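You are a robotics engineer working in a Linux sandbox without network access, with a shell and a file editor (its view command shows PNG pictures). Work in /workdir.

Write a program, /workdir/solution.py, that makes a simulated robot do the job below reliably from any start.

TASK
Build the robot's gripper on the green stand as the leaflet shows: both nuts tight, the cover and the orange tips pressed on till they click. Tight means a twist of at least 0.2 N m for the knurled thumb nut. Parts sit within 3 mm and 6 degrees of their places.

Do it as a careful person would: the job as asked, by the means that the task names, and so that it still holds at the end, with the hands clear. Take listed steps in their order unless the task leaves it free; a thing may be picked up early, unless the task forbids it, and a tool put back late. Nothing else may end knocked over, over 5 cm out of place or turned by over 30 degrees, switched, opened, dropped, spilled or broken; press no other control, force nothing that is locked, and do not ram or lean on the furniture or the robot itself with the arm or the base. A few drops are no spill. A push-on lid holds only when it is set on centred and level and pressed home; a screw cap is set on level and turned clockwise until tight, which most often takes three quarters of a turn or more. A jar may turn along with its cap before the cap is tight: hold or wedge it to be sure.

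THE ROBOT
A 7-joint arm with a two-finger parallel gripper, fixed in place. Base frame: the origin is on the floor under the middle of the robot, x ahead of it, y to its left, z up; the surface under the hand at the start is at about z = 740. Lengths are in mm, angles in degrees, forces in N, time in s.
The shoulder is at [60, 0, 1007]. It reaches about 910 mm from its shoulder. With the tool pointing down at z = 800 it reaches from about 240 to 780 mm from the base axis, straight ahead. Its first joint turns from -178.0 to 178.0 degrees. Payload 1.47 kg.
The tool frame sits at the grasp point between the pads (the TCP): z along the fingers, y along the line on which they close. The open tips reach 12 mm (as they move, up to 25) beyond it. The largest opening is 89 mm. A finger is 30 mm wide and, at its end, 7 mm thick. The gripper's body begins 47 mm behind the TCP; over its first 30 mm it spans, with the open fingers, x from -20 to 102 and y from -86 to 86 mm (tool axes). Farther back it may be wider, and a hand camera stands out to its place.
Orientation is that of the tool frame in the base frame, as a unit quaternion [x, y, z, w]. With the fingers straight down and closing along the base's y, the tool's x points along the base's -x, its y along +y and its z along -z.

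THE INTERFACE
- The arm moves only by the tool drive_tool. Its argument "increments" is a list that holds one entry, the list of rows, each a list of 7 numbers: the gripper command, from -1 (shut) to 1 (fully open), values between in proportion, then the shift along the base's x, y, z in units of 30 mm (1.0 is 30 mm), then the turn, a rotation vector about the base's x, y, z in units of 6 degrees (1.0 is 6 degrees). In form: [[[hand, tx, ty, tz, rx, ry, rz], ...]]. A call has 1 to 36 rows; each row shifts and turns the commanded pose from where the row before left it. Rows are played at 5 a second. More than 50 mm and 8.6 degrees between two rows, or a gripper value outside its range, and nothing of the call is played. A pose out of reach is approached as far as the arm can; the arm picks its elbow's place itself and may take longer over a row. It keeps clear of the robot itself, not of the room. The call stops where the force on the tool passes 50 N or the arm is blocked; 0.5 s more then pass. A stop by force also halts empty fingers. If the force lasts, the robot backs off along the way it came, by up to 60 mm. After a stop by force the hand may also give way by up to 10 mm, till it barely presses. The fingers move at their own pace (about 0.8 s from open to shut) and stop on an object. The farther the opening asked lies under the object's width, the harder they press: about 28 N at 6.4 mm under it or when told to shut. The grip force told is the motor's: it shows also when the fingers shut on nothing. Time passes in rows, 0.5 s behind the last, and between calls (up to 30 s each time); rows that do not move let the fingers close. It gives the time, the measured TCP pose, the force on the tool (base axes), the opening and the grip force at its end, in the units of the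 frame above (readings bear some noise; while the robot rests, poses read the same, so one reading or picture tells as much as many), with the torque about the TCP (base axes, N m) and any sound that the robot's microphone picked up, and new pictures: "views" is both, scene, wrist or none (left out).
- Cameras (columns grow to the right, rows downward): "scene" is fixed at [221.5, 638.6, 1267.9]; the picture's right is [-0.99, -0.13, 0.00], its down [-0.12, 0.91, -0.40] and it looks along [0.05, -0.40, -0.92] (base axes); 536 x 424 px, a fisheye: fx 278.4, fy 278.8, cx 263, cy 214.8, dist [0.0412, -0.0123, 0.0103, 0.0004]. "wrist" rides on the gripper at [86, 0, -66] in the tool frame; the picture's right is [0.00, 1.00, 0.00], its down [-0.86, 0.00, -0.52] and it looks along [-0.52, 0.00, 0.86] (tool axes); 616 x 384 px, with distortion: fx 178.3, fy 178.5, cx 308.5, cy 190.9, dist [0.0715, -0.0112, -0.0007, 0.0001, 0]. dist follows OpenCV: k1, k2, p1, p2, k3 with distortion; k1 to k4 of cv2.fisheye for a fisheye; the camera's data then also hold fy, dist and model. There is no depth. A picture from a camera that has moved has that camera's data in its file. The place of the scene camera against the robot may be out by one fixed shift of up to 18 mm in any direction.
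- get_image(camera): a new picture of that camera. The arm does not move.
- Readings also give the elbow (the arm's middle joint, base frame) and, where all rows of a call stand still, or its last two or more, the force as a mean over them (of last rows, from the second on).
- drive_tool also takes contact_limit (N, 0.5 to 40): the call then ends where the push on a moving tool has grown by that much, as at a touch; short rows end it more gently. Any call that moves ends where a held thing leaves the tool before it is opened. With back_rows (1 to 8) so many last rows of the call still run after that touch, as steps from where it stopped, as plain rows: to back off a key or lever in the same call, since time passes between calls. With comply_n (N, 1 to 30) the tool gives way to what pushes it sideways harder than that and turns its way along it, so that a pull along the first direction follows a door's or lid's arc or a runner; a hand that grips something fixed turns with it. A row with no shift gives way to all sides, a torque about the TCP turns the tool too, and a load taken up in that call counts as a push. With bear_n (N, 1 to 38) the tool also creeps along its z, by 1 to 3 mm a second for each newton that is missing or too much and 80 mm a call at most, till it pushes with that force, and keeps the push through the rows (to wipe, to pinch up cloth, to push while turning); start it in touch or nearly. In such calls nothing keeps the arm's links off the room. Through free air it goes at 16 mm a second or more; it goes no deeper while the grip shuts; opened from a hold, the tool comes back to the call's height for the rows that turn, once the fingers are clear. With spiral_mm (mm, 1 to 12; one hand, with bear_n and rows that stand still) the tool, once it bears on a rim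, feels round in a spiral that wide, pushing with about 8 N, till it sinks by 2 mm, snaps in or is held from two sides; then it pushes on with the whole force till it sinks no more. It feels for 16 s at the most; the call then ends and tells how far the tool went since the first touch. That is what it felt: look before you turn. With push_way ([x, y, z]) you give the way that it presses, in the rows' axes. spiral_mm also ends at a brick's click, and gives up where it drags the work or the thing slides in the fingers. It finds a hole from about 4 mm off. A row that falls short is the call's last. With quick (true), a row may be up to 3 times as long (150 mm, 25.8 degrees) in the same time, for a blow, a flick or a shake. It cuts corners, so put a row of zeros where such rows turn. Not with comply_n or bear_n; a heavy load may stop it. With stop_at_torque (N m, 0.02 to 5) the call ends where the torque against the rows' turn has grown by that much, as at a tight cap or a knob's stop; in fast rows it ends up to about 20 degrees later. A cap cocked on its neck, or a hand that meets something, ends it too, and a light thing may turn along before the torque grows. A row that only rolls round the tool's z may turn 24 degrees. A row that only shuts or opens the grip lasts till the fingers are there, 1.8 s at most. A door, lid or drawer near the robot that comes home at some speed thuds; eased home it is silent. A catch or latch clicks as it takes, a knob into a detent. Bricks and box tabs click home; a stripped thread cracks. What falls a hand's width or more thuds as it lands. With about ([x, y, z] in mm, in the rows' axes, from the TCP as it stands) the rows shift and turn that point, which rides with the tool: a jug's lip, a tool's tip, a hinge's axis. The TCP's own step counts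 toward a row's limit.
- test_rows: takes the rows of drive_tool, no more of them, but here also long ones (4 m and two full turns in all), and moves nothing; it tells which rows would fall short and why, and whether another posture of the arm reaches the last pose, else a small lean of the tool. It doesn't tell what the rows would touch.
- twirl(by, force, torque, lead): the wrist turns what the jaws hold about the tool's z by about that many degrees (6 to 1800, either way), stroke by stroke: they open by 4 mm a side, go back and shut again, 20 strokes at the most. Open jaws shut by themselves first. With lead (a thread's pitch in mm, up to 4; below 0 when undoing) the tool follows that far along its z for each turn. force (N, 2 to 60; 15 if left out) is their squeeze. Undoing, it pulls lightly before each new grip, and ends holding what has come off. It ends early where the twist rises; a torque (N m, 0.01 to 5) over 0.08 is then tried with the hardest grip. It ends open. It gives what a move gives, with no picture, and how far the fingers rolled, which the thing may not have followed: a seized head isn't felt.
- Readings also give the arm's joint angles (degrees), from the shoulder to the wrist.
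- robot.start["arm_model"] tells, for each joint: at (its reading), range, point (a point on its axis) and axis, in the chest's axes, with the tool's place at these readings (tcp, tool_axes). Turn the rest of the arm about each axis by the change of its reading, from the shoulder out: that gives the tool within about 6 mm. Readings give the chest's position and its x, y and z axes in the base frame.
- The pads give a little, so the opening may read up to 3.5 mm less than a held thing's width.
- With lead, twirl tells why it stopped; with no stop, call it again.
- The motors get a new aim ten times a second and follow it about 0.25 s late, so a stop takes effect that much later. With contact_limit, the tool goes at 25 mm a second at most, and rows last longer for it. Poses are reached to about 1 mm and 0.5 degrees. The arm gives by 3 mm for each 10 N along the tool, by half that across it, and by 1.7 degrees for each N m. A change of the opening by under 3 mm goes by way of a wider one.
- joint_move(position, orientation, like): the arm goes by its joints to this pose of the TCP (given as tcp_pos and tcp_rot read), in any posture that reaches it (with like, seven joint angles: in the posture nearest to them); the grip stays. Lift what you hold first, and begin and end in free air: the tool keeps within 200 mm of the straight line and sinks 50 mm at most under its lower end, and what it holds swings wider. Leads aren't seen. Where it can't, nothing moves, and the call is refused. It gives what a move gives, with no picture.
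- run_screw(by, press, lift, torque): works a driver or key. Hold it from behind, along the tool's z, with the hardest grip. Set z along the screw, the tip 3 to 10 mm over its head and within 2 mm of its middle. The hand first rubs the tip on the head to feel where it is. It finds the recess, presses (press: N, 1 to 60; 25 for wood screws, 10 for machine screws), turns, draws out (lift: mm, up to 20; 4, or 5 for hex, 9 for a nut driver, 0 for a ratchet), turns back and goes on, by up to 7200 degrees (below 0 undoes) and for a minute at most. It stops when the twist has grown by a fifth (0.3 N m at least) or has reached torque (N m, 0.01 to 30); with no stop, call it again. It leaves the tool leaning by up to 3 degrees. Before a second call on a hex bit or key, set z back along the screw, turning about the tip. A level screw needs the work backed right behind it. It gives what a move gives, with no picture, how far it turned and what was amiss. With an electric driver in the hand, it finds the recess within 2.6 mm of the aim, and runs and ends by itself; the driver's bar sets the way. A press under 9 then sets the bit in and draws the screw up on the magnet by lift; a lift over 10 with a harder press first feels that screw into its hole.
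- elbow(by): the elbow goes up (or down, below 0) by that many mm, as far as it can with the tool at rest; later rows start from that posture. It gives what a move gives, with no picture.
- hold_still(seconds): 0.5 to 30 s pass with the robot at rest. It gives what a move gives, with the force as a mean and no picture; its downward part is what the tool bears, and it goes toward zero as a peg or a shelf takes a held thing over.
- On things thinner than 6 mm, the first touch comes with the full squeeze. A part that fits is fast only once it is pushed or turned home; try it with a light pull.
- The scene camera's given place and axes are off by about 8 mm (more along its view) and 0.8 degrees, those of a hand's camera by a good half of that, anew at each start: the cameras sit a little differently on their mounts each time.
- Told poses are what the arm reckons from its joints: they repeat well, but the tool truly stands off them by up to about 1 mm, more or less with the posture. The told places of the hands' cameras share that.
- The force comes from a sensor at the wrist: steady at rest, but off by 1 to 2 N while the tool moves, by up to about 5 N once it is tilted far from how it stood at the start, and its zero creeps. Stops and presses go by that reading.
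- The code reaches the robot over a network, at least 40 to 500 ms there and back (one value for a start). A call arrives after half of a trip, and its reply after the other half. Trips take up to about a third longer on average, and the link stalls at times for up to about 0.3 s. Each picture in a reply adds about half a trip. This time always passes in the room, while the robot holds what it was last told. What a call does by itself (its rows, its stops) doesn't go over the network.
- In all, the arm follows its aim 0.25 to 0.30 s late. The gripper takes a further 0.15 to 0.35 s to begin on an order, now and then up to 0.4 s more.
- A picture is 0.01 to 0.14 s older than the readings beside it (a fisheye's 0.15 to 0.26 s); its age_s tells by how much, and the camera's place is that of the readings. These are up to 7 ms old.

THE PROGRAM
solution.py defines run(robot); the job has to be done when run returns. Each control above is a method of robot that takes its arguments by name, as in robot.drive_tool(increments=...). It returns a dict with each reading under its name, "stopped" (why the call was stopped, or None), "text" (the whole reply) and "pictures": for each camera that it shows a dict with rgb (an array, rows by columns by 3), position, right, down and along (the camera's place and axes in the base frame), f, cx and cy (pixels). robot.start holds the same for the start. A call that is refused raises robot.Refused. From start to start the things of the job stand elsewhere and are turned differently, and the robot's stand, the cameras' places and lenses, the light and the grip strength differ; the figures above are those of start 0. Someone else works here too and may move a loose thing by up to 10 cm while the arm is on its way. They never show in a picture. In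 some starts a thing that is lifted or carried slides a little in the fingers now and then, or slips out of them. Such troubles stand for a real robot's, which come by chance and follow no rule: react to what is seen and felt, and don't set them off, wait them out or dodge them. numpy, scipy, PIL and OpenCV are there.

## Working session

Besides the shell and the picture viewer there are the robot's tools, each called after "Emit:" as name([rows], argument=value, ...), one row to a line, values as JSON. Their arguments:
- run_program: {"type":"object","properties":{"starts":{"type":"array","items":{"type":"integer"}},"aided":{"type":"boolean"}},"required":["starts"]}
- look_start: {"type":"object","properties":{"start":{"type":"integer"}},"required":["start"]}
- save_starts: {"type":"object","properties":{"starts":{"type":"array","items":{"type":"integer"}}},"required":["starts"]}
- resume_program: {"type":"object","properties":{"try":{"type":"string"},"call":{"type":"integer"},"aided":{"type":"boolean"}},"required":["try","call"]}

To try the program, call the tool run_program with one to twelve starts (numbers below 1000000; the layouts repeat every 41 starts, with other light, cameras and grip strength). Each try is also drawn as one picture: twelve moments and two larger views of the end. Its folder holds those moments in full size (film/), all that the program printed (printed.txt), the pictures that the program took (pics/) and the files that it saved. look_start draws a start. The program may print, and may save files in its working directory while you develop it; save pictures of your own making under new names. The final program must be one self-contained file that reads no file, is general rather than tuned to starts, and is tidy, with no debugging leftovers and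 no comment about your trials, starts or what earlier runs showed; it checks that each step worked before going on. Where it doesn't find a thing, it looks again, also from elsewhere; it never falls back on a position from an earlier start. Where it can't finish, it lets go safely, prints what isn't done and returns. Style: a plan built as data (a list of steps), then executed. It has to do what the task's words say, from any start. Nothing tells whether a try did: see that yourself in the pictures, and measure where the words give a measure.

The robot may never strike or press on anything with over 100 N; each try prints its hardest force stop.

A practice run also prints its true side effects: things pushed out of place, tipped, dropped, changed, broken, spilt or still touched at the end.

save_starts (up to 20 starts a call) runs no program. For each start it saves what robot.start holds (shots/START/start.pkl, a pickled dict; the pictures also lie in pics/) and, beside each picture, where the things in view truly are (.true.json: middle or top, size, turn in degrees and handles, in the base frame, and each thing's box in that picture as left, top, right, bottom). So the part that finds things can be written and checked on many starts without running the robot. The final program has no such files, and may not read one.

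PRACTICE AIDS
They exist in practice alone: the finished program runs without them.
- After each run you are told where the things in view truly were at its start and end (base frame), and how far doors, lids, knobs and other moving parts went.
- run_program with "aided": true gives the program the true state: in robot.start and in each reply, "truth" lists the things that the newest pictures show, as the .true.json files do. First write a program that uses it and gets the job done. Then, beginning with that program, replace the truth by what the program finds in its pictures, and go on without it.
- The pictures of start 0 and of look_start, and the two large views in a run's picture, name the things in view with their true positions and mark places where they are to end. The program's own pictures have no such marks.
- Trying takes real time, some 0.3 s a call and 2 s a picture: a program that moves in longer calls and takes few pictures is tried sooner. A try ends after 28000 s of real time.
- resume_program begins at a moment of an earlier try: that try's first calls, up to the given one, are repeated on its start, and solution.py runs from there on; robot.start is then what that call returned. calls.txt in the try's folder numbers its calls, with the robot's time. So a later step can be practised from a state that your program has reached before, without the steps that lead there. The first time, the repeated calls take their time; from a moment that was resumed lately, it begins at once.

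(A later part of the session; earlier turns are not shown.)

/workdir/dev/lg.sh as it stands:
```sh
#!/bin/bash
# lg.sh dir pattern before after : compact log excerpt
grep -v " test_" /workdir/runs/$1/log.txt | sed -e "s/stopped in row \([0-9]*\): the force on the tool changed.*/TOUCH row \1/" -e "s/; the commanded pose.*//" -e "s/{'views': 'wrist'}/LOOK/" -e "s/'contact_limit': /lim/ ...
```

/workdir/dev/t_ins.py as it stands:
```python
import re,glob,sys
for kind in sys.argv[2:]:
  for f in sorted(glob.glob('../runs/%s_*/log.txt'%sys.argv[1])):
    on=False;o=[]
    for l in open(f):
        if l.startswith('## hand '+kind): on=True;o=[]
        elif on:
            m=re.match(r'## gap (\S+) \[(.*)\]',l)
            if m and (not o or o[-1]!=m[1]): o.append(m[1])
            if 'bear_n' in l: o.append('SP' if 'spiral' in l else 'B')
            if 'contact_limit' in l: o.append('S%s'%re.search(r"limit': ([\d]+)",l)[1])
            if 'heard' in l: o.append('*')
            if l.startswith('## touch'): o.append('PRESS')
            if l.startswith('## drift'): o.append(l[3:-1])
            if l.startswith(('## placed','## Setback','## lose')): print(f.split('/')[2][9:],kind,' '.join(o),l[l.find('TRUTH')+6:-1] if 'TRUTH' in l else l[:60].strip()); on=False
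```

Emit:
run_program(starts=[114,120,121,123,124,125,126,127,128,129,130,131], aided=true)

```text
start 114: the program ran to its end; ended at 1276 s after 544 calls; force stops 0; side effects: none; picture: runs/020_start114/film.png
truly, at the start (base frame, mm): brass centring ring middle [312.0, 770.0, 754.0], turned -56.0 degrees; steel dowel pin middle [219.0, 601.0, 762.0], turned 36.0 degrees; black gripper housing middle [6.0, 534.0, 764.0], turned 159.0 degrees; brass pinion middle [421.0, 311.0, 747.0], turned -48.0 degrees; toothed steel jaw middle [278.0, 338.0, 762.0], turned -74.0 degrees; aluminium gripper finger middle [351.0, 134.0, 771.0], turned -55.0 degrees; toothed steel jaw middle [178.0, 448.0, 762.0], turned -167.0 degrees; aluminium gripper finger middle [558.0, 295.0, 771.0], turned -57.0 degrees; blue gripper cover middle [476.0, 202.0, 756.0], turned -24.0 degrees; knurled thumb nut middle [153.0, 592.0, 758.0], turned -139.0 degrees; orange grip tip middle [441.0, 75.0, 751.0], turned 166.0 degrees; knurled thumb nut middle [165.0, 773.0, 758.0], turned -104.0 degrees; orange grip tip middle [382.0, 289.0, 751.0], turned 126.0 degrees; gripper leaflet middle [479.0, 577.0, 873.0], turned -45.0 degrees; cover rest middle [476.0, 202.0, 746.0], turned -24.0 degrees
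truly, at the end (base frame, mm): black gripper housing middle [332.0, 431.0, 793.0], turned 135.0 degrees; aluminium gripper finger middle [357.0, 406.0, 852.0], turned 135.0 degrees; aluminium gripper finger middle [307.0, 457.0, 852.0], turned -45.0 degrees; blue gripper cover middle [332.0, 431.0, 814.0], turned 135.0 degrees; knurled thumb nut middle [272.0, 490.0, 798.0], turned -79.0 degrees; orange grip tip middle [353.0, 410.0, 880.0], turned -45.0 degrees; knurled thumb nut middle [392.0, 370.0, 798.0], turned -19.0 degrees; orange grip tip middle [311.0, 453.0, 880.0], turned -45.0 degrees; gripper leaflet middle [486.0, 574.0, 873.0], turned -46.0 degrees; cover rest middle [477.0, 202.0, 746.0], turned -24.0 degrees; dowel block middle [204.0, 620.0, 748.0], turned -54.0 degrees
Setback: the fingers met something on the way to the centring ring.
Setback: the fingers met something on the way to the centring ring.
Setback: the jaw is not where it was.
The gripper is built.

start 120: the program ran to its end; ended at 3345 s after 1090 calls; force stops 1, the hardest at 54 N; side effects: none; picture: runs/020_start120/film.png
truly, at the start (base frame, mm): brass centring ring middle [300.0, 572.0, 754.0], turned 11.0 degrees; steel dowel pin middle [283.0, 708.0, 762.0], turned 19.0 degrees; steel dowel pin middle [299.0, 663.0, 762.0], turned 19.0 degrees; black gripper housing middle [144.0, 573.0, 764.0], turned -32.0 degrees; brass pinion middle [342.0, 272.0, 747.0], turned 5.0 degrees; toothed steel jaw middle [429.0, 331.0, 762.0], turned -128.0 degrees; aluminium gripper finger middle [540.0, 185.0, 771.0], turned -50.0 degrees; toothed steel jaw middle [448.0, 223.0, 762.0], turned -150.0 degrees; aluminium gripper finger middle [641.0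, 172.0, 771.0], turned -119.0 degrees; blue gripper cover middle [570.0, 296.0, 756.0], turned -29.0 degrees; knurled thumb nut middle [304.0, 401.0, 758.0], turned 178.0 degrees; orange grip tip middle [558.0, 106.0, 751.0], turned 95.0 degrees; knurled thumb nut middle [263.0, 792.0, 758.0], turned 99.0 degrees; orange grip tip middle [697.0, 424.0, 751.0], turned -178.0 degrees; cover rest middle [570.0, 296.0, 746.0], turned -29.0 degrees
truly, at the end (base frame, mm): black gripper housing middle [439.0, 465.0, 793.0], turned -45.0 degrees; brass pinion middle [438.0, 465.0, 803.0], turned 6.0 degrees; toothed steel jaw middle [465.0, 514.0, 785.0], turned -68.0 degrees; aluminium gripper finger middle [467.0, 566.0, 755.0], turned 1.0 degrees; toothed steel jaw middle [450.0, 453.0, 818.0], turned 136.0 degrees; aluminium gripper finger middle [641.0, 172.0, 771.0], turned -119.0 degrees; blue gripper cover middle [481.0, 509.0, 770.0], turned 138.0 degrees; knurled thumb nut middle [378.0, 525.0, 798.0], turned -114.0 degrees; orange grip tip middle [558.0, 106.0, 751.0], turned 95.0 degrees; knurled thumb nut middle [499.0, 405.0, 798.0], turned 19.0 degrees; orange grip tip middle [697.0, 424.0, 751.0], turned -178.0 degrees; cover rest middle [570.0, 296.0, 746.0], turned -29.0 degrees; gripper leaflet middle [550.0, 658.0, 873.0], turned -45.0 degrees; dowel block middle [291.0, 685.0, 748.0], turned -71.0 degrees
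Setback: the finger sits off its place.
Setback: the fitted jaw does not show.
Setback: the jaw lies where the hand cannot get at it.
Setback: the jaw lies where the hand cannot get at it.
Setback: the jaw lies where the hand cannot get at it.
Setback: the fingers met something on the way to the jaw.
Setback: the jaw lies where the hand cannot get at it.
Setback: the jaw lies where the hand cannot get at it.
Setback: the fingers met something on the way to the jaw.
Setback: the jaw lies where the hand cannot get at it.
Setback: the jaw is not between the fingers as it should be.
Setback: the jaw is not between the fingers as it should be.
Setback: the jaw lies where the hand cannot get at it.
Setback: the fingers met something on the way to the jaw.
Setback: the jaw lies where the hand cannot get at it.
Setback: the jaw lies where the hand cannot get at it.
Stopped: the finger could not be fitted. Not done: jaw, finger, finger, orange tip, orange tip.

start 121: the program ran to its end; ended at 1097 s after 489 calls; force stops 0; side effects: none; picture: runs/020_start121/film.png
truly, at the start (base frame, mm): brass centring ring middle [575.0, 137.0, 754.0], turned -128.0 degrees; steel dowel pin middle [548.0, 460.0, 762.0], turned 25.0 degrees; steel dowel pin middle [568.0, 417.0, 762.0], turned 25.0 degrees; black gripper housing middle [337.0, 337.0, 764.0], turned -103.0 degrees; brass pinion middle [432.0, 303.0, 747.0], turned 92.0 degrees; toothed steel jaw middle [390.0, -13.0, 762.0], turned 132.0 degrees; aluminium gripper finger middle [493.0, -113.0, 771.0], turned -105.0 degrees; toothed steel jaw middle [554.0, -25.0, 762.0], turned 45.0 degrees; aluminium gripper finger middle [323.0, -311.0, 771.0], turned 171.0 degrees; blue gripper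 cover middle [342.0, -144.0, 756.0], turned -69.0 degrees; knurled thumb nut middle [448.0, 254.0, 758.0], turned -117.0 degrees; orange grip tip middle [391.0, 143.0, 751.0], turned 79.0 degrees; knurled thumb nut middle [547.0, 229.0, 758.0], turned -12.0 degrees; orange grip tip middle [629.0, -215.0, 751.0], turned 44.0 degrees; cover rest middle [342.0, -144.0, 746.0], turned -69.0 degrees; bare collet chuck middle [459.0, -331.0, 789.0], turned -97.0 degrees
truly, at the end (base frame, mm): black gripper housing middle [489.0, 119.0, 793.0], turned -90.0 degrees; aluminium gripper finger middle [490.0, 155.0, 852.0], turned -90.0 degrees; aluminium gripper finger middle [490.0, 84.0, 852.0], turned 90.0 degrees; blue gripper cover middle [490.0, 119.0, 815.0], turned 90.0 degrees; knurled thumb nut middle [489.0, 34.0, 798.0], turned -108.0 degrees; orange grip tip middle [490.0, 149.0, 880.0], turned 90.0 degrees; knurled thumb nut middle [489.0, 204.0, 798.0], turned 41.0 degrees; orange grip tip middle [490.0, 90.0, 880.0], turned 90.0 degrees; cover rest middle [342.0, -144.0, 746.0], turned -69.0 degrees; gripper leaflet middle [721.0, 177.0, 873.0], turned -93.0 degrees; dowel block middle [559.0, 437.0, 748.0], turned -65.0 degrees
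Setback: the thumb nut slipped out of the fingers.
The gripper is built.

start 123: the program ran to its end; ended at 981 s after 420 calls; force stops 0; side effects: none; picture: runs/020_start123/film.png
truly, at the start (base frame, mm): brass centring ring middle [105.0, 670.0, 754.0], turned -58.0 degrees; steel dowel pin middle [151.0, 604.0, 762.0], turned 39.0 degrees; steel dowel pin middle [181.0, 567.0, 762.0], turned 39.0 degrees; black gripper housing middle [36.0, 488.0, 764.0], turned -36.0 degrees; brass pinion middle [294.0, 195.0, 747.0], turned -171.0 degrees; toothed steel jaw middle [223.0, 432.0, 762.0], turned 134.0 degrees; aluminium gripper finger middle [373.0, 147.0, 771.0], turned 57.0 degrees; toothed steel jaw middle [250.0, 280.0, 762.0], turned -87.0 degrees; aluminium gripper finger middle [585.0, 300.0, 771.0], turned 70.0 degrees; blue gripper cover middle [515.0, 235.0, 756.0], turned -51.0 degrees; knurled thumb nut middle [141.0, 503.0, 758.0], turned -176.0 degrees; orange grip tip middle [390.0, 269.0, 751.0], turned -23.0 degrees; knurled thumb nut middle [453.0, 423.0, 758.0], turned -22.0 degrees; orange grip tip middle [460.0, 23.0, 751.0], turned 159.0 degrees; cover rest middle [515.0, 235.0, 746.0], turned -51.0 degrees; bare collet chuck middle [629.0, 90.0, 789.0], turned -52.0 degrees
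truly, at the end (base frame, mm): black gripper housing middle [332.0, 430.0, 793.0], turned -45.0 degrees; aluminium gripper finger middle [308.0, 456.0, 852.0], turned -45.0 degrees; aluminium gripper finger middle [357.0, 405.0, 852.0], turned 135.0 degrees; blue gripper cover middle [332.0, 430.0, 814.0], turned 135.0 degrees; knurled thumb nut middle [272.0, 490.0, 798.0], turned -121.0 degrees; orange grip tip middle [312.0, 452.0, 880.0], turned 135.0 degrees; knurled thumb nut middle [393.0, 370.0, 798.0], turned 63.0 degrees; orange grip tip middle [353.0, 409.0, 880.0], turned -44.0 degrees; dowel block middle [166.0, 585.0, 748.0], turned -51.0 degrees; gripper leaflet middle [498.0, 588.0, 873.0], turned -43.0 degrees; cover rest middle [515.0, 235.0, 746.0], turned -51.0 degrees
The gripper is built.

start 124: the program ran to its end; ended at 1559 s after 853 calls; force stops 0; side effects: none; picture: runs/020_start124/film.png
truly, at the start (base frame, mm): brass centring ring middle [1.0, 561.0, 754.0], turned -55.0 degrees; steel dowel pin middle [118.0, 669.0, 762.0], turned 63.0 degrees; steel dowel pin middle [161.0, 647.0, 762.0], turned 63.0 degrees; black gripper housing middle [166.0, 480.0, 764.0], turned -127.0 degrees; brass pinion middle [391.0, 460.0, 747.0], turned 164.0 degrees; toothed steel jaw middle [255.0, 637.0, 762.0], turned 32.0 degrees; aluminium gripper finger middle [519.0, 372.0, 771.0], turned -97.0 degrees; toothed steel jaw middle [397.0, 186.0, 762.0], turned -143.0 degrees; aluminium gripper finger middle [435.0, 94.0, 771.0], turned 95.0 degrees; blue gripper cover middle [510.0, 210.0, 756.0], turned -48.0 degrees; knurled thumb nut middle [245.0, 746.0, 758.0], turned -18.0 degrees; orange grip tip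 middle [358.0, 538.0, 751.0], turned 85.0 degrees; knurled thumb nut middle [84.0, 623.0, 758.0], turned 115.0 degrees; orange grip tip middle [440.0, 422.0, 751.0], turned -169.0 degrees; dowel block middle [140.0, 658.0, 748.0], turned -27.0 degrees
truly, at the end (base frame, mm): brass centring ring middle [1.0, 561.0, 754.0], turned -55.0 degrees; steel dowel pin middle [146.0, 641.0, 774.0], turned 65.0 degrees; steel dowel pin middle [307.0, 455.0, 773.0], turned 54.0 degrees; black gripper housing middle [166.0, 480.0, 764.0], turned -127.0 degrees; brass pinion middle [391.0, 460.0, 747.0], turned 164.0 degrees; toothed steel jaw middle [255.0, 637.0, 762.0], turned 32.0 degrees; aluminium gripper finger middle [519.0, 372.0, 771.0], turned -97.0 degrees; toothed steel jaw middle [397.0, 186.0, 762.0], turned -143.0 degrees; aluminium gripper finger middle [435.0, 94.0, 771.0], turned 95.0 degrees; blue gripper cover middle [510.0, 210.0, 756.0], turned -48.0 degrees; knurled thumb nut middle [245.0, 746.0, 758.0], turned -18.0 degrees; orange grip tip middle [358.0, 538.0, 751.0], turned 85.0 degrees; knurled thumb nut middle [84.0, 623.0, 758.0], turned 115.0 degrees; orange grip tip middle [440.0, 422.0, 751.0], turned -169.0 degrees; cover rest middle [510.0, 210.0, 746.0], turned -48.0 degrees; gripper leaflet middle [507.0, 605.0, 873.0], turned -45.0 degrees
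Setback: the dowel pin slipped out of the fingers.
Setback: the dowel pin lies where the hand cannot get at it.
Setback: the dowel pin is not where it was.
Setback: the dowel pin lies where the hand cannot get at it.
Setback: the dowel pin lies where the hand cannot get at it.
Setback: the dowel pin lies where the hand cannot get at it.
Setback: the dowel pin lies where the hand cannot get at it.
Setback: the dowel pin lies where the hand cannot get at it.
Setback: the dowel pin is not where it was.
Setback: the dowel pin lies where the hand cannot get at it.
Setback: the dowel pin is not between the fingers as it should be.
Setback: the dowel pin is not where it was.
Setback: the dowel pin lies where the hand cannot get at it.
Setback: the dowel pin lies where the hand cannot get at it.
Setback: the dowel pin lies where the hand cannot get at it.
Setback: the dowel pin lies where the hand cannot get at it.
Stopped: the dowel pin could not be fitted. Not done: dowel pin, centring ring, housing, thumb nut, thumb nut, pinion, jaw, jaw, cover, finger, finger, orange tip, orange tip.

start 125: the program ran to its end; ended at 1025 s after 391 calls; force stops 0; side effects: none; picture: runs/020_start125/film.png
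truly, at the start (base frame, mm): brass centring ring middle [671.0, 438.0, 754.0], turned -29.0 degrees; steel dowel pin middle [537.0, 413.0, 762.0], turned -5.0 degrees; steel dowel pin middle [533.0, 365.0, 762.0], turned -5.0 degrees; black gripper housing middle [413.0, 443.0, 764.0], turned -125.0 degrees; brass pinion middle [539.0, 256.0, 747.0], turned -127.0 degrees; toothed steel jaw middle [659.0, 339.0, 762.0], turned 69.0 degrees; aluminium gripper finger middle [664.0, 135.0, 771.0], turned 3.0 degrees; toothed steel jaw middle [640.0, -42.0, 762.0], turned -127.0 degrees; aluminium gripper finger middle [658.0, -286.0, 771.0], turned 178.0 degrees; blue gripper cover middle [542.0, -101.0, 756.0], turned -78.0 degrees; knurled thumb nut middle [459.0, 248.0, 758.0], turned -130.0 degrees; orange grip tip middle [456.0, -63.0, 751.0], turned 149.0 degrees; knurled thumb nut middle [403.0, 312.0, 758.0], turned 111.0 degrees; orange grip tip middle [722.0, -149.0, 751.0], turned 76.0 degrees
truly, at the end (base frame, mm): black gripper housing middle [589.0, 120.0, 793.0], turned -90.0 degrees; aluminium gripper finger middle [590.0, 156.0, 852.0], turned -90.0 degrees; aluminium gripper finger middle [590.0, 83.0, 852.0], turned 90.0 degrees; blue gripper cover middle [589.0, 120.0, 814.0], turned 90.0 degrees; knurled thumb nut middle [589.0, 204.0, 798.0], turned -78.0 degrees; orange grip tip middle [590.0, 150.0, 880.0], turned -90.0 degrees; knurled thumb nut middle [589.0, 34.0, 798.0], turned 150.0 degrees; orange grip tip middle [590.0, 89.0, 880.0], turned -90.0 degrees; cover rest middle [542.0, -101.0, 746.0], turned -78.0 degrees; dowel block middle [535.0, 389.0, 748.0], turned -95.0 degrees; gripper leaflet middle [833.0, 119.0, 873.0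], turned -90.0 degrees
The gripper is built.

start 126: the program ran to its end; ended at 1058 s after 456 calls; force stops 0; side effects: none; picture: runs/020_start126/film.png
truly, at the start (base frame, mm): brass centring ring middle [461.0, -89.0, 754.0], turned 86.0 degrees; steel dowel pin middle [612.0, -234.0, 762.0], turned -57.0 degrees; steel dowel pin middle [572.0, -261.0, 762.0], turned -57.0 degrees; black gripper housing middle [507.0, -151.0, 764.0], turned -128.0 degrees; brass pinion middle [567.0, -337.0, 747.0], turned 145.0 degrees; toothed steel jaw middle [273.0, -402.0, 762.0], turned 61.0 degrees; aluminium gripper finger middle [374.0, -663.0, 771.0], turned 125.0 degrees; toothed steel jaw middle [146.0, -495.0, 762.0], turned -65.0 degrees; aluminium gripper finger middle [20.0, -577.0, 771.0], turned 3.0 degrees; blue gripper cover middle [302.0, -545.0, 756.0], turned -149.0 degrees; knurled thumb nut middle [418.0, -294.0, 758.0], turned 52.0 degrees; orange grip tip middle [191.0, -448.0, 751.0], turned -168.0 degrees; knurled thumb nut middle [822.0, -238.0, 758.0], turned 59.0 degrees; orange grip tip middle [530.0, -427.0, 751.0], turned 87.0 degrees; cover rest middle [302.0, -545.0, 746.0], turned -149.0 degrees; bare collet chuck middle [91.0, -700.0, 789.0], turned -142.0 degrees
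truly, at the end (base frame, mm): black gripper housing middle [430.0, -403.0, 793.0], turned 45.0 degrees; aluminium gripper finger middle [456.0, -377.0, 852.0], turned -135.0 degrees; aluminium gripper finger middle [405.0, -429.0, 852.0], turned 45.0 degrees; blue gripper cover middle [430.0, -403.0, 814.0], turned -135.0 degrees; knurled thumb nut middle [490.0, -343.0, 798.0], turned 136.0 degrees; orange grip tip middle [409.0, -425.0, 880.0], turned 44.0 degrees; knurled thumb nut middle [370.0, -463.0, 798.0], turned 56.0 degrees; orange grip tip middle [452.0, -381.0, 880.0], turned 45.0 degrees; cover rest middle [302.0, -545.0, 746.0], turned -149.0 degrees; dowel block middle [592.0, -248.0, 748.0], turned -147.0 degrees; gripper leaflet middle [620.0, -547.0, 873.0], turned -137.0 degrees
Setback: the thumb nut slipped out of the fingers.
The gripper is built.

start 127: the program ran to its end; ended at 980 s after 417 calls; force stops 0; side effects: none; picture: runs/020_start127/film.png
truly, at the start (base frame, mm): brass centring ring middle [322.0, 473.0, 754.0], turned 35.0 degrees; steel dowel pin middle [289.0, 714.0, 762.0], turned 70.0 degrees; steel dowel pin middle [334.0, 698.0, 762.0], turned 70.0 degrees; black gripper housing middle [70.0, 603.0, 764.0], turned 149.0 degrees; brass pinion middle [455.0, 364.0, 747.0], turned 92.0 degrees; toothed steel jaw middle [246.0, 512.0, 762.0], turned -91.0 degrees; aluminium gripper finger middle [212.0, 441.0, 771.0], turned -133.0 degrees; toothed steel jaw middle [423.0, 294.0, 762.0], turned 102.0 degrees; aluminium gripper finger middle [407.0, 213.0, 771.0], turned 74.0 degrees; blue gripper cover middle [579.0, 354.0, 756.0], turned -47.0 degrees; knurled thumb nut middle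 [218.0, 768.0, 758.0], turned -121.0 degrees; orange grip tip middle [521.0, 258.0, 751.0], turned 66.0 degrees; knurled thumb nut middle [403.0, 612.0, 758.0], turned -104.0 degrees; orange grip tip middle [692.0, 353.0, 751.0], turned 137.0 degrees; dowel block middle [311.0, 706.0, 748.0], turned -20.0 degrees
truly, at the end (base frame, mm): black gripper housing middle [368.0, 537.0, 793.0], turned 135.0 degrees; aluminium gripper finger middle [343.0, 563.0, 852.0], turned -45.0 degrees; aluminium gripper finger middle [393.0, 512.0, 852.0], turned 135.0 degrees; blue gripper cover middle [368.0, 537.0, 814.0], turned 135.0 degrees; knurled thumb nut middle [428.0, 476.0, 798.0], turned -65.0 degrees; orange grip tip middle [347.0, 558.0, 880.0], turned 135.0 degrees; knurled thumb nut middle [308.0, 596.0, 798.0], turned -33.0 degrees; orange grip tip middle [389.0, 516.0, 881.0], turned 135.0 degrees; dowel block middle [313.0, 705.0, 748.0], turned -20.0 degrees; gripper leaflet middle [503.0, 741.0, 873.0], turned -44.0 degrees; cover rest middle [579.0, 354.0, 746.0], turned -47.0 degrees
The gripper is built.

start 128: the program ran to its end; ended at 1111 s after 464 calls; force stops 0; side effects: none; picture: runs/020_start128/film.png
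truly, at the start (base frame, mm): brass centring ring middle [286.0, 537.0, 754.0], turned 109.0 degrees; steel dowel pin middle [151.0, 557.0, 762.0], turned 26.0 degrees; steel dowel pin middle [172.0, 514.0, 762.0], turned 26.0 degrees; black gripper housing middle [100.0, 422.0, 764.0], turned -23.0 degrees; brass pinion middle [475.0, 284.0, 747.0], turned 109.0 degrees; toothed steel jaw middle [238.0, 297.0, 762.0], turned -70.0 degrees; aluminium gripper finger middle [426.0, 219.0, 771.0], turned 54.0 degrees; toothed steel jaw middle [360.0, 274.0, 762.0], turned 100.0 degrees; aluminium gripper finger middle [651.0, 203.0, 771.0], turned -42.0 degrees; blue gripper cover middle [527.0, 207.0, 756.0], turned -45.0 degrees; knurled thumb nut middle [241.0, 422.0, 758.0], turned -6.0 degrees; orange grip tip middle [518.0, 344.0, 751.0], turned 97.0 degrees; knurled thumb nut middle [205.0, 710.0, 758.0], turned -77.0 degrees; orange grip tip middle [461.0, 58.0, 751.0], turned 108.0 degrees; cover rest middle [527.0, 207.0, 746.0], turned -45.0 degrees; gripper leaflet middle [572.0, 511.0, 873.0], turned -48.0 degrees
truly, at the end (base frame, mm): black gripper housing middle [367.0, 395.0, 793.0], turned -45.0 degrees; aluminium gripper finger middle [342.0, 421.0, 852.0], turned -44.0 degrees; aluminium gripper finger middle [393.0, 370.0, 852.0], turned 135.0 degrees; blue gripper cover middle [367.0, 395.0, 815.0], turned 135.0 degrees; knurled thumb nut middle [308.0, 455.0, 798.0], turned 65.0 degrees; orange grip tip middle [346.0, 417.0, 880.0], turned 135.0 degrees; knurled thumb nut middle [428.0, 334.0, 798.0], turned -142.0 degrees; orange grip tip middle [389.0, 374.0, 880.0], turned -45.0 degrees; dowel block middle [162.0, 535.0, 748.0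], turned -64.0 degrees; cover rest middle [527.0, 207.0, 746.0], turned -45.0 degrees; gripper leaflet middle [572.0, 511.0, 873.0], turned -48.0 degrees
The gripper is built.

start 129: the program ran to its end; ended at 1105 s after 450 calls; force stops 0; side effects: none; picture: runs/020_start129/film.png
truly, at the start (base frame, mm): brass centring ring middle [277.0, 589.0, 754.0], turned 81.0 degrees; steel dowel pin middle [204.0, 649.0, 762.0], turned 29.0 degrees; black gripper housing middle [104.0, 491.0, 764.0], turned -72.0 degrees; brass pinion middle [329.0, 393.0, 747.0], turned 86.0 degrees; toothed steel jaw middle [526.0, 439.0, 762.0], turned -47.0 degrees; aluminium gripper finger middle [601.0, 384.0, 771.0], turned 109.0 degrees; toothed steel jaw middle [283.0, 330.0, 762.0], turned 154.0 degrees; aluminium gripper finger middle [464.0, 102.0, 771.0], turned 123.0 degrees; blue gripper cover middle [481.0, 233.0, 756.0], turned -75.0 degrees; knurled thumb nut middle [321.0, 756.0, 758.0], turned -28.0 degrees; orange grip tip middle [629.0, 285.0, 751.0], turned 79.0 degrees; knurled thumb nut middle [378.0, 779.0, 758.0], turned -71.0 degrees; orange grip tip middle [586.0, 314.0, 751.0], turned 36.0 degrees; cover rest middle [481.0, 233.0, 746.0], turned -75.0 degrees; gripper leaflet middle [576.0, 602.0, 873.0], turned -45.0 degrees
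truly, at the end (base frame, mm): black gripper housing middle [403.0, 430.0, 793.0], turned -46.0 degrees; aluminium gripper finger middle [377.0, 457.0, 852.0], turned -45.0 degrees; aluminium gripper finger middle [428.0, 404.0, 852.0], turned 135.0 degrees; blue gripper cover middle [403.0, 430.0, 814.0], turned -45.0 degrees; knurled thumb nut middle [343.0, 490.0, 798.0], turned 61.0 degrees; orange grip tip middle [424.0, 409.0, 880.0], turned 135.0 degrees; knurled thumb nut middle [463.0, 370.0, 798.0], turned -130.0 degrees; orange grip tip middle [381.0, 453.0, 880.0], turned 135.0 degrees; cover rest middle [481.0, 233.0, 746.0], turned -75.0 degrees; gripper leaflet middle [576.0, 602.0, 873.0], turned -45.0 degrees; dowel block middle [192.0, 669.0, 748.0], turned -61.0 degrees
The gripper is built.

start 130: the program ran to its end; ended at 1154 s after 523 calls; force stops 0; side effects: none; picture: runs/020_start130/film.png
truly, at the start (base frame, mm): brass centring ring middle [141.0, 390.0, 754.0], turned 74.0 degrees; steel dowel pin middle [118.0, 645.0, 762.0], turned 27.0 degrees; steel dowel pin middle [140.0, 602.0, 762.0], turned 27.0 degrees; black gripper housing middle [73.0, 529.0, 764.0], turned -60.0 degrees; brass pinion middle [290.0, 589.0, 747.0], turned -19.0 degrees; toothed steel jaw middle [250.0, 415.0, 762.0], turned -58.0 degrees; aluminium gripper finger middle [623.0, 278.0, 771.0], turned -62.0 degrees; toothed steel jaw middle [316.0, 269.0, 762.0], turned -68.0 degrees; aluminium gripper finger middle [458.0, 151.0, 771.0], turned -171.0 degrees; blue gripper cover middle [541.0, 356.0, 756.0], turned -42.0 degrees; knurled thumb nut middle [227.0, 582.0, 758.0], turned 46.0 degrees; orange grip tip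 middle [518.0, 203.0, 751.0], turned -34.0 degrees; knurled thumb nut middle [227.0, 677.0, 758.0], turned -42.0 degrees; orange grip tip middle [530.0, 144.0, 751.0], turned -172.0 degrees; dowel block middle [129.0, 624.0, 748.0], turned -63.0 degrees; gripper leaflet middle [526.0, 614.0, 873.0], turned -44.0 degrees
truly, at the end (base frame, mm): black gripper housing middle [368.0, 465.0, 793.0], turned -46.0 degrees; aluminium gripper finger middle [341.0, 492.0, 852.0], turned -45.0 degrees; aluminium gripper finger middle [393.0, 441.0, 852.0], turned 135.0 degrees; blue gripper cover middle [368.0, 465.0, 814.0], turned 135.0 degrees; knurled thumb nut middle [308.0, 525.0, 798.0], turned 100.0 degrees; orange grip tip middle [346.0, 488.0, 880.0], turned 135.0 degrees; knurled thumb nut middle [428.0, 405.0, 798.0], turned 13.0 degrees; orange grip tip middle [388.0, 445.0, 880.0], turned -45.0 degrees; cover rest middle [541.0, 356.0, 746.0], turned -42.0 degrees; gripper leaflet middle [526.0, 614.0, 873.0], turned -44.0 degrees; dowel block middle [130.0, 624.0, 748.0], turned -64.0 degrees
Setback: the centring ring slipped out of the fingers.
Setback: the housing has slid in the fingers.
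Setback: the finger has slid in the fingers.
The gripper is built.

start 131: the program ran to its end; ended at 1107 s after 429 calls; force stops 0; side effects: none; picture: runs/020_start131/film.png
truly, at the start (base frame, mm): brass centring ring middle [704.0, 201.0, 754.0], turned -120.0 degrees; steel dowel pin middle [604.0, 351.0, 762.0], turned -1.0 degrees; steel dowel pin middle [604.0, 303.0, 762.0], turned -1.0 degrees; black gripper housing middle [468.0, 326.0, 764.0], turned -101.0 degrees; brass pinion middle [600.0, 208.0, 747.0], turned -134.0 degrees; toothed steel jaw middle [552.0, 4.0, 762.0], turned 163.0 degrees; aluminium gripper finger middle [697.0, -143.0, 771.0], turned -171.0 degrees; toothed steel jaw middle [448.0, -300.0, 762.0], turned -55.0 degrees; aluminium gripper finger middle [443.0, 94.0, 771.0], turned -122.0 degrees; blue gripper cover middle [487.0, -105.0, 756.0], turned -112.0 degrees; knurled thumb nut middle [542.0, 188.0, 758.0], turned -84.0 degrees; orange grip tip middle [581.0, -68.0, 751.0], turned -105.0 degrees; knurled thumb nut middle [706.0, 391.0, 758.0], turned 57.0 degrees; orange grip tip middle [480.0, -215.0, 751.0], turned 3.0 degrees
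truly, at the end (base frame, mm): black gripper housing middle [639.0, 69.0, 793.0], turned -90.0 degrees; aluminium gripper finger middle [640.0, 33.0, 852.0], turned 90.0 degrees; aluminium gripper finger middle [640.0, 107.0, 852.0], turned -90.0 degrees; blue gripper cover middle [639.0, 69.0, 814.0], turned -90.0 degrees; knurled thumb nut middle [639.0, 154.0, 798.0], turned -15.0 degrees; orange grip tip middle [640.0, 101.0, 880.0], turned 89.0 degrees; knurled thumb nut middle [639.0, -16.0, 798.0], turned -39.0 degrees; orange grip tip middle [640.0, 39.0, 880.0], turned 90.0 degrees; cover rest middle [487.0, -105.0, 746.0], turned -112.0 degrees; dowel block middle [604.0, 327.0, 748.0], turned -91.0 degrees; gripper leaflet middle [883.0, 181.0, 873.0], turned -89.0 degrees
The gripper is built.
```

```bash
cd /workdir/dev; W=200 ./lg.sh 020_start120 "sits off its place" 52 4 1
```

```text
306 826.6 4  [0.6, -0.2, 117.2] y90.2 t0.3 F [0.4, 0.5, 0.4] w 0.0 j17,-11,13 
307 827.7 2  [0.1, -0.6, 137.8] y90.1 t0.2 F [0.5, 0.2, 0.3] w 0.0 j18,-10,12 
309 829.2 3  [0.2, 0.6, 146.5] y90.1 t0.0 F [0.5, 0.4, 0.2] w 49.7 j18,-10,12 
310 830.4 2 LOOK [0.1, 0.7, 146.9] y90.1 t0.0 F [0.5, 0.4, 0.3] w 49.7 j18,-10,12 
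## relocate cover 0.78 [0.3, -0.5, 0.0] TRUTH d[0.7, 1.5, 0.0] yaw-0.1 tilt0
## placed cover TRUTH d[1.3, 1.4, 0.0] yaw0.0 tilt0
312 832.7 4  [0.3, -45.4, 144.2] y90.1 t0.0 F [0.7, 0.3, 0.3] w 9.1 j19,-8,12 
313 833.9 2 LOOK [0.2, -45.1, 144.4] y90.1 t0.0 F [0.6, 0.4, 0.2] w 9.1 j19,-8,12 
## drift jaw left -1.4 TRUE -2.1 score 0.56
## drift jaw right 0.5 TRUE -0.0 score 0.52
## grasp jaw [-18.4, 0.0, 77.8] y0 t0 direct True lean 10/10 to t0 w20 h2.0 p0.8 q0.8
315 839.5 17  [-39.0, 0.9, 137.6] y179.8 t10.2 F [0.5, 0.2, 0.3] w 34.1 j37,-12,-74 
316 840.6 2 LOOK [-39.0, 0.9, 137.3] y179.7 t10.2 F [0.5, 0.3, 0.3] w 34.1 j37,-12,-74 
## relocate jaw 0.58 [-0.2, 0.2, 0.0] TRUTH d[0.9, 0.4, 0.3] yaw-0.9 tilt0
319 844.8 6 {lim4.0} [-39.3, -0.6, 107.8] y-179.2 t10.2 F [0.6, 0.4, 0.2] w 34.1 j36,-13,-75 
320 845.9 2 LOOK [-39.3, -0.6, 108.2] y-179.3 t10.1 F [0.5, 0.2, 0.2] w 34.1 j36,-13,-75 
## relocate jaw 0.72 [0.1, -0.4, 0.0] TRUTH d[0.6, 1.2, 0.3] yaw1.0 tilt0
322 848.5 1  [-39.2, 0.1, 107.0] y179.2 t10.1 F [1.7, 1.1, 0.5] w 19.9 j36,-13,-73 
323 849.6 2  [-39.3, 0.0, 107.0] y179.2 t10.1 F [1.9, 1.1, 0.6] w 19.9 j36,-13,-73 
327 853.9 1  [-36.8, -0.1, 106.9] y179.2 t10.1 F [0.7, 0.5, 0.3] w 34.3 j36,-13,-74 
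328 855.4 4  [-36.6, -0.2, 137.0] y179.2 t10.1 F [0.8, 0.2, 0.5] w 34.3 j37,-12,-74 
329 856.6 elbow  {'by': 300} [-36.6, -0.2, 136.9] y179.2 t10.1 F [0.7, 0.4, 0.2] w 34.3 j28,-5,-78 out of reach, approached as far as the arm can: row 1
331 861.5 17  [0.1, -44.4, 145.3] y90.1 t0.3 F [0.6, 0.4, 0.2] w 7.2 j11,-4,9 
332 862.6 2 LOOK [0.0, -44.3, 145.3] y90.2 t0.3 F [0.8, 0.4, 0.3] w 7.2 j11,-4,9 
## drift jaw right 0.5 TRUE -0.0 score 0.57
## drift jaw left 1.1 TRUE 0.7 score 0.55
## grasp finger [270.4, -126.3, 31.0] y-5 t0 direct True lean 0/0 to t0 w30 h0.0 p0.3 q0.4
334 867.7 16  [270.4, -126.3, 95.7] y-5.3 t0.1 F [0.7, 0.6, 0.5] w 43.9 j-9,4,68 
335 868.8 2 LOOK [269.9, -126.3, 95.7] y-5.1 t0.2 F [0.6, 0.4, 0.2] w 43.9 j-9,3,68 
## relocate finger 0.64 [-0.4, -0.1, 0.0] TRUTH d[0.6, 1.6, 0.0] yaw0.2 tilt0
336 871.8 10 {lim4.0} [269.3, -126.8, 46.6] y-5.1 t0.1 F [0.5, 0.4, 0.2] w 43.9 j-10,6,66 
337 872.9 2 LOOK [269.4, -126.7, 46.8] y-5.1 t0.2 F [0.4, 0.4, 0.2] w 43.9 j-10,6,66 
## relocate finger 0.67 [-0.4, 0.5, 0.0] TRUTH d[1.2, 1.6, 0.0] yaw-0.4 tilt0
339 875.3 1  [269.5, -126.7, 44.8] y-4.7 t0.1 F [0.9, 0.6, 0.5] w 30.0 j-10,6,66 
340 876.4 2  [269.5, -126.7, 44.8] y-4.7 t0.1 F [0.9, 0.5, 0.5] w 30.0 j-10,6,66 
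341 877.8 3 {lim12} [270.4, -126.8, 54.4] y-4.7 t0.1 F [0.6, 0.6, -0.6] w 30.0 j-10,6,66 
343 882.0 17  [-36.8, -0.3, 158.2] y-0.3 t0.1 F [0.3, 0.7, -0.6] w 30.0 j0,0,99 
344 883.2 2 LOOK [-36.6, -0.2, 157.7] y-0.3 t0.1 F [0.6, 0.5, -0.3] w 30.0 j0,0,99 
## hand finger TRUTH d[1.1, 0.2, 0.1] yaw0.3 tilt0 tool x [1.0, -0.0, 0.0]
## gap 32.4 [-0.2, 0.7]
348 888.8 15 {lim4.0} [-35.4, 0.5, 140.5] y-0.3 t0.2 F [0.8, 0.2, -0.6] w 30.0 j0,0,99 TOUCH row 9
## gap 14.2 [0.7, 0.3]
349 891.9 12 {'bear_n': 8} [-36.6, 0.3, 133.9] y-0.3 t0.1 F [0.7, 0.3, -0.7] w 30.0 j0,0,99 
## gap 7.6 [-0.5, 0.2]
350 909.6 12 {'bear_n': 8, 'spiral_mm': 4} [-31.3, -2.2, 126.8] y0.2 t1.7 F [7.6, 8.4, 3.9] w 30.0 j0,0,98 the tool went since the first touch: [1.8, -6.0, 0.7] | heard: pop
## gap 0.5 [4.5, -0.9]
351 910.5 1  [-31.3, -2.4, 126.9] y0.0 t1.7 F [7.6, 7.7, 3.7] w 30.0 j0,0,98 
352 912.3 1  [-31.3, -2.2, 126.7] y0.0 t1.7 F [0.5, 0.4, 0.3] w 40.1 j0,0,99 
353 914.4 7  [-31.8, -9.2, 174.3] y-0.0 t0.3 F [0.5, 0.2, 0.2] w 40.1 j0,0,98 
354 915.5 2 LOOK [-31.8, -9.2, 173.8] y-0.0 t0.2 F [0.6, 0.3, 0.3] w 40.1 j0,0,98 
## relocate finger 0.51 [11.3, -12.2, 0.0] TRUTH d[-11.2, 1.3, -0.5] yaw-179.3 tilt0
## lose finger [-36.0, 0.0, 113.0]
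## Setback: the finger sits off its place.
356 918.6 10  [-28.5, 35.2, 194.0] y-25.5 t27.2 F [0.7, 0.1, 0.5] w 8.4 j-7,-3,130 
357 919.8 2 LOOK [-28.6, 35.3, 194.0] y-25.5 t27.2 F [0.7, 0.2, 0.6] w 8.4 j-7,-3,130 
359 923.7 15  [-43.4, 51.1, 141.8] y49.7 t31.0 F [0.7, 0.1, 0.6] w 8.4 j6,-19,61 
360 924.8 2 LOOK [-43.2, 51.2, 142.3] y49.5 t31.1 F [0.5, 0.3, 0.5] w 8.4 j6,-19,61 
```

```bash
cd /workdir/dev; sed -n '/sits off its place/,$p' ../runs/020_start120/log.txt | grep -E "^##|heard|stopped" | grep -v "## gap" | head -24 | cut -c1-220; python t_ins.py 019 finger orange | awk '/ B /' | cut -c1-110;  python t_ins.py 020 finger orange | awk '/ B /' | cut -c1-110
```

```text
## Setback: the finger sits off its place.
## sight finger 0.27 [-28.9, 13.5, 114.0] y174 t90 TRUTH d[-1.6, -12.9, -2.0] yaw-174.1 tilt0
## sight finger 0.28 [-42.6, -5.7, 109.0] y-179 t113 TRUTH d[12.0, 6.4, 3.0] yaw178.6 tilt0
385 1025.8 drive 9  [-49.6, -17.7, 142.2] y99.8 t29.6 F [-2.8, -0.2, -2.1] w 7.2 j10,-17,15 stopped in row 7: the force on the tool passed its limit at 54 N (the readings are from after the stop); the commanded pose is n
## sight finger 0.41 [587.7, 44.9, 31.0] y91 t0 TRUTH d[-236.4, -107.7, 0.0] yaw-165.4 tilt0
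## sight finger 0.34 [555.0, 113.4, 10.0] y-91 t113 TRUTH d[-203.7, -176.2, 21.0] yaw17.2 tilt0
## drift jaw right -1.5 TRUE -1.4 score 0.38
## drift jaw left None TRUE 5.7 score 0.19
## lose jaw [-17.0, 0.0, 78.0]
## Setback: the fitted jaw does not show.
## sight jaw 0.41 [4.5, 59.0, 25.6] y-89 t145 TRUTH d[-15.2, -45.6, 61.4] yaw87.6 tilt45
## sight jaw 0.34 [184.8, -28.8, 21.8] y105 t180 TRUTH d[-167.9, 30.2, 56.3] yaw74.9 tilt0
## sight jaw 0.43 [625.5, 27.1, 21.7] y-89 t0 TRUTH d[-608.7, -25.7, 56.3] yaw-90.5 tilt0
## drift jaw right -1.7 TRUE -1.4 score 0.25
## grasp jaw [15.3, 0.0, 77.8] y180 t0 direct True lean 10/10 to t0 w20 h2.0 p0.8 q0.8
## relocate jaw 0.5 [1.0, -0.3, 0.0] TRUTH d[0.5, 1.6, 0.3] yaw-1.9 tilt0
## relocate jaw 0.62 [-0.0, 0.0, 0.0] TRUTH d[0.5, 1.2, 0.3] yaw-0.9 tilt0
## drift jaw right -0.3 TRUE -0.7 score 0.53
## grasp jaw [625.5, 27.1, 21.7] y-89 t0 None
## lose jaw [625.0, 27.0, 22.0]
## Setback: the jaw lies where the hand cannot get at it.
## sight jaw 0.32 [582.6, 180.0, 16.7] y-141 t111 TRUTH d[-565.1, -179.3, 61.3] yaw-38.4 tilt0
## sight jaw 0.29 [585.1, 180.8, 7.9] y-108 t111 TRUTH d[-567.6, -180.1, 70.1] yaw-71.0 tilt0
## sight jaw 0.3 [569.3, 188.8, 10.6] y-109 t145 TRUTH d[-551.8, -188.1, 67.4] yaw-70.3 tilt0
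103 finger 31.9 S4 14.8 B -0.4 d[0.7, 0.5, -0.5] yaw-0.0 tilt0
113 finger 31.7 S4 15.7 B 0.1 d[-2.1, 1.1, -0.5] yaw0.1 tilt0
113 finger 31.2 S4 1.5 B 1.4 d[-2.0, 1.2, -0.5] yaw0.1 tilt0
115 finger 31.7 S4 15.6 B -0.1 d[0.4, 1.3, -0.5] yaw0.0 tilt0
116 finger 32.3 S4 14.7 B -0.2 d[0.5, 1.0, -0.5] yaw0.0 tilt0
117 finger 32.0 S4 15.6 B 15.5 SP 0.5 d[-1.7, 0.3, -0.5] yaw0.0 tilt0
118 finger 31.8 S4 15.4 B -0.1 d[0.7, 1.7, -0.5] yaw-0.0 tilt0
119 finger 32.2 S4 15.6 B 5.7 SP * 0.0 d[2.6, -1.3, -0.5] yaw-0.9 tilt0
119 finger 31.8 S4 17.3 B 17.1 SP 17.1 ## Setback: the finger did not go in.
119 finger 31.9 S4 15.5 B 15.3 SP 0.1 d[-0.1, -1.2, -0.5] yaw0.1 tilt0
103 orange 27.9 S4 7.6 B * -0.3 PRESS S20 d[0.2, 0.6, -0.4] yaw-0.0 tilt0
103 orange 27.7 S4 7.8 B * -0.1 PRESS S20 d[0.3, 1.3, -0.4] yaw-0.0 tilt0
106 orange 27.7 S4 8.9 B * -0.1 PRESS S20 d[-0.0, 2.1, -0.4] yaw-0.0 tilt0
106 orange 28.1 S4 8.8 B * 0.0 PRESS S20 d[-0.0, 2.0, -0.4] yaw-0.0 tilt0
109 orange 28.8 S4 8.3 B * -0.1 PRESS S20 d[-0.3, 0.6, 0.6] yaw0.0 tilt0
109 orange 28.5 S4 11.2 B * 0.0 PRESS S20 d[-0.2, -0.1, -0.4] yaw0.0 tilt0
111 orange 27.6 S4 8.4 B * -0.0 PRESS S20 d[-0.1, 0.5, -0.4] yaw-1.0 tilt0
111 orange 28.9 S4 9.4 B * 1.0 PRESS S20 d[0.0, -0.2, -0.4] yaw0.0 tilt0
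112 orange 28.8 S4 5.1 B * -0.1 PRESS S20 d[-0.3, 1.1, -0.4] yaw-0.0 tilt0
112 orange 27.7 S4 7.6 B * -0.2 PRESS S20 d[0.7, 1.1, -0.4] yaw-0.0 tilt0
113 orange 28.9 S4 8.2 B * -0.2 PRESS S20 d[-1.7, 1.8, -0.4] yaw0.1 tilt0
113 orange 28.5 S4 8.2 B * 0.0 PRESS S20 d[-1.6, 1.2, -0.4] yaw0.1 tilt0
115 orange 28.5 S4 12.3 B * 0.0 PRESS S20 d[-1.3, 1.3, -0.4] yaw0.0 tilt0
115 orange 27.3 S4 10.7 B * 2.6 PRESS S20 d[-0.5, -0.1, -0.4] yaw0.0 tilt0
116 orange 27.5 S4 12.2 B * -0.1 PRESS S20 d[-0.5, 1.0, -0.4] yaw0.0 tilt0
116 orange 28.2 S4 8.4 B * 0.1 PRESS S20 d[-0.5, 1.0, -0.4] yaw0.0 tilt0
117 orange 28.3 S4 8.4 B * 0.2 PRESS S20 d[-0.7, 0.3, -0.4] yaw0.0 tilt0
117 orange 28.0 S4 8.5 B * 0.2 PRESS S20 d[-0.6, 1.0, -0.4] yaw1.0 tilt0
118 orange 28.5 S4 8.3 B * 0.1 PRESS S20 d[-0.5, 1.0, -0.4] yaw-0.0 tilt0
118 orange 28.3 S4 8.1 B * 0.2 PRESS S20 d[0.3, 0.9, -0.4] yaw-0.0 tilt0
119 orange 28.3 S4 8.0 B * -0.2 PRESS S20 d[-1.3, 0.9, -0.4] yaw0.1 tilt0
119 orange 27.9 S4 11.9 B * -0.1 PRESS S20 d[-0.5, -0.5, -0.4] yaw-0.9 tilt0
120 finger 32.4 S4 14.2 B 7.6 SP * 0.5 ## lose finger [-36.0, 0.0, 113.0]
121 finger 31.5 S4 3.6 B 3.5 SP * 3.4 PRESS S10 d[3.2, -1.0, -0.5] yaw-0.1 tilt0
121 finger 32.4 S4 15.9 B 0.0 d[2.2, -0.1, -0.5] yaw-0.1 tilt0
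123 finger 32.3 S4 15.8 B 15.6 SP 0.1 d[2.5, 0.5, -0.5] yaw-0.0 tilt0
127 finger 31.8 S4 15.4 B -0.1 d[-2.6, 0.4, -0.5] yaw0.1 tilt0
128 finger 31.8 S4 3.0 B 2.9 SP * 2.9 PRESS S10 d[2.8, 0.4, -0.5] yaw1.0 tilt0
128 finger 32.5 S4 15.4 B -0.1 d[-1.4, 0.4, -0.5] yaw0.0 tilt0
130 finger 32.1 S4 14.6 B -0.3 d[-1.7, 0.8, -0.5] yaw0.1 tilt0
114 orange 28.2 S4 12.1 B * -0.3 PRESS S20 d[-1.6, 0.3, -0.4] yaw0.1 tilt0
114 orange 28.6 S4 12.6 B * -0.0 PRESS S20 d[-1.5, -0.2, -0.4] yaw0.1 tilt0
121 orange 27.8 S4 11.4 B * 0.2 PRESS S20 d[0.2, 0.0, -0.4] yaw-0.1 tilt0
121 orange 28.2 S4 11.1 B * -0.1 PRESS S20 d[-0.8, -0.1, -0.4] yaw-0.1 tilt0
123 orange 27.3 S4 8.7 B * -0.0 PRESS S20 d[0.0, 1.2, -0.4] yaw-0.0 tilt0
123 orange 27.8 S4 12.5 B * 1.2 PRESS S20 d[-0.6, -0.2, -0.4] yaw1.0 tilt0
125 orange 28.4 S4 8.3 B * 0.2 PRESS S20 d[-0.6, 0.3, -0.4] yaw0.0 tilt0
125 orange 28.4 S4 11.8 B * 0.1 PRESS S20 d[0.4, 0.3, -0.4] yaw0.0 tilt0
126 orange 27.9 S4 12.6 B * 0.4 PRESS S20 d[-0.9, -0.5, -0.4] yaw0.1 tilt0
126 orange 28.0 S4 8.0 B * -0.1 PRESS S20 d[0.6, 0.3, -0.4] yaw-0.9 tilt0
127 orange 27.9 S4 11.8 B * 0.1 PRESS S20 d[-1.6, 0.2, -0.4] yaw0.1 tilt0
127 orange 27.3 S4 11.9 B * 0.1 PRESS S20 d[-2.3, 0.3, 0.6] yaw0.1 tilt0
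128 orange 28.4 S4 9.0 B * -0.2 PRESS S20 d[-1.1, 1.1, -0.4] yaw0.0 tilt0
128 orange 28.5 S4 12.1 B * -0.2 PRESS S20 d[-0.3, 1.1, -0.4] yaw0.0 tilt0
129 orange 27.7 S4 11.9 B * -0.2 PRESS S20 d[-0.7, 1.4, -0.4] yaw-0.0 tilt0
129 orange 28.4 S4 8.6 B * 0.1 PRESS S20 d[0.8, 0.6, -0.4] yaw-0.0 tilt0
130 orange 28.5 S4 17.0 B 16.8 SP * 3.4 PRESS S20 d[-2.0, 0.8, -0.4] yaw0.1 tilt0
130 orange 28.7 S4 12.5 B * -0.1 PRESS S20 d[-1.9, 0.1, -0.4] yaw0.1 tilt0
131 orange 28.2 S4 11.0 B * -0.3 PRESS S20 d[-1.1, 0.8, -0.4] yaw-1.0 tilt0
131 orange 27.6 S4 12.5 B * -0.1 PRESS S20 d[0.9, 0.8, -0.4] yaw-0.0 tilt0
```

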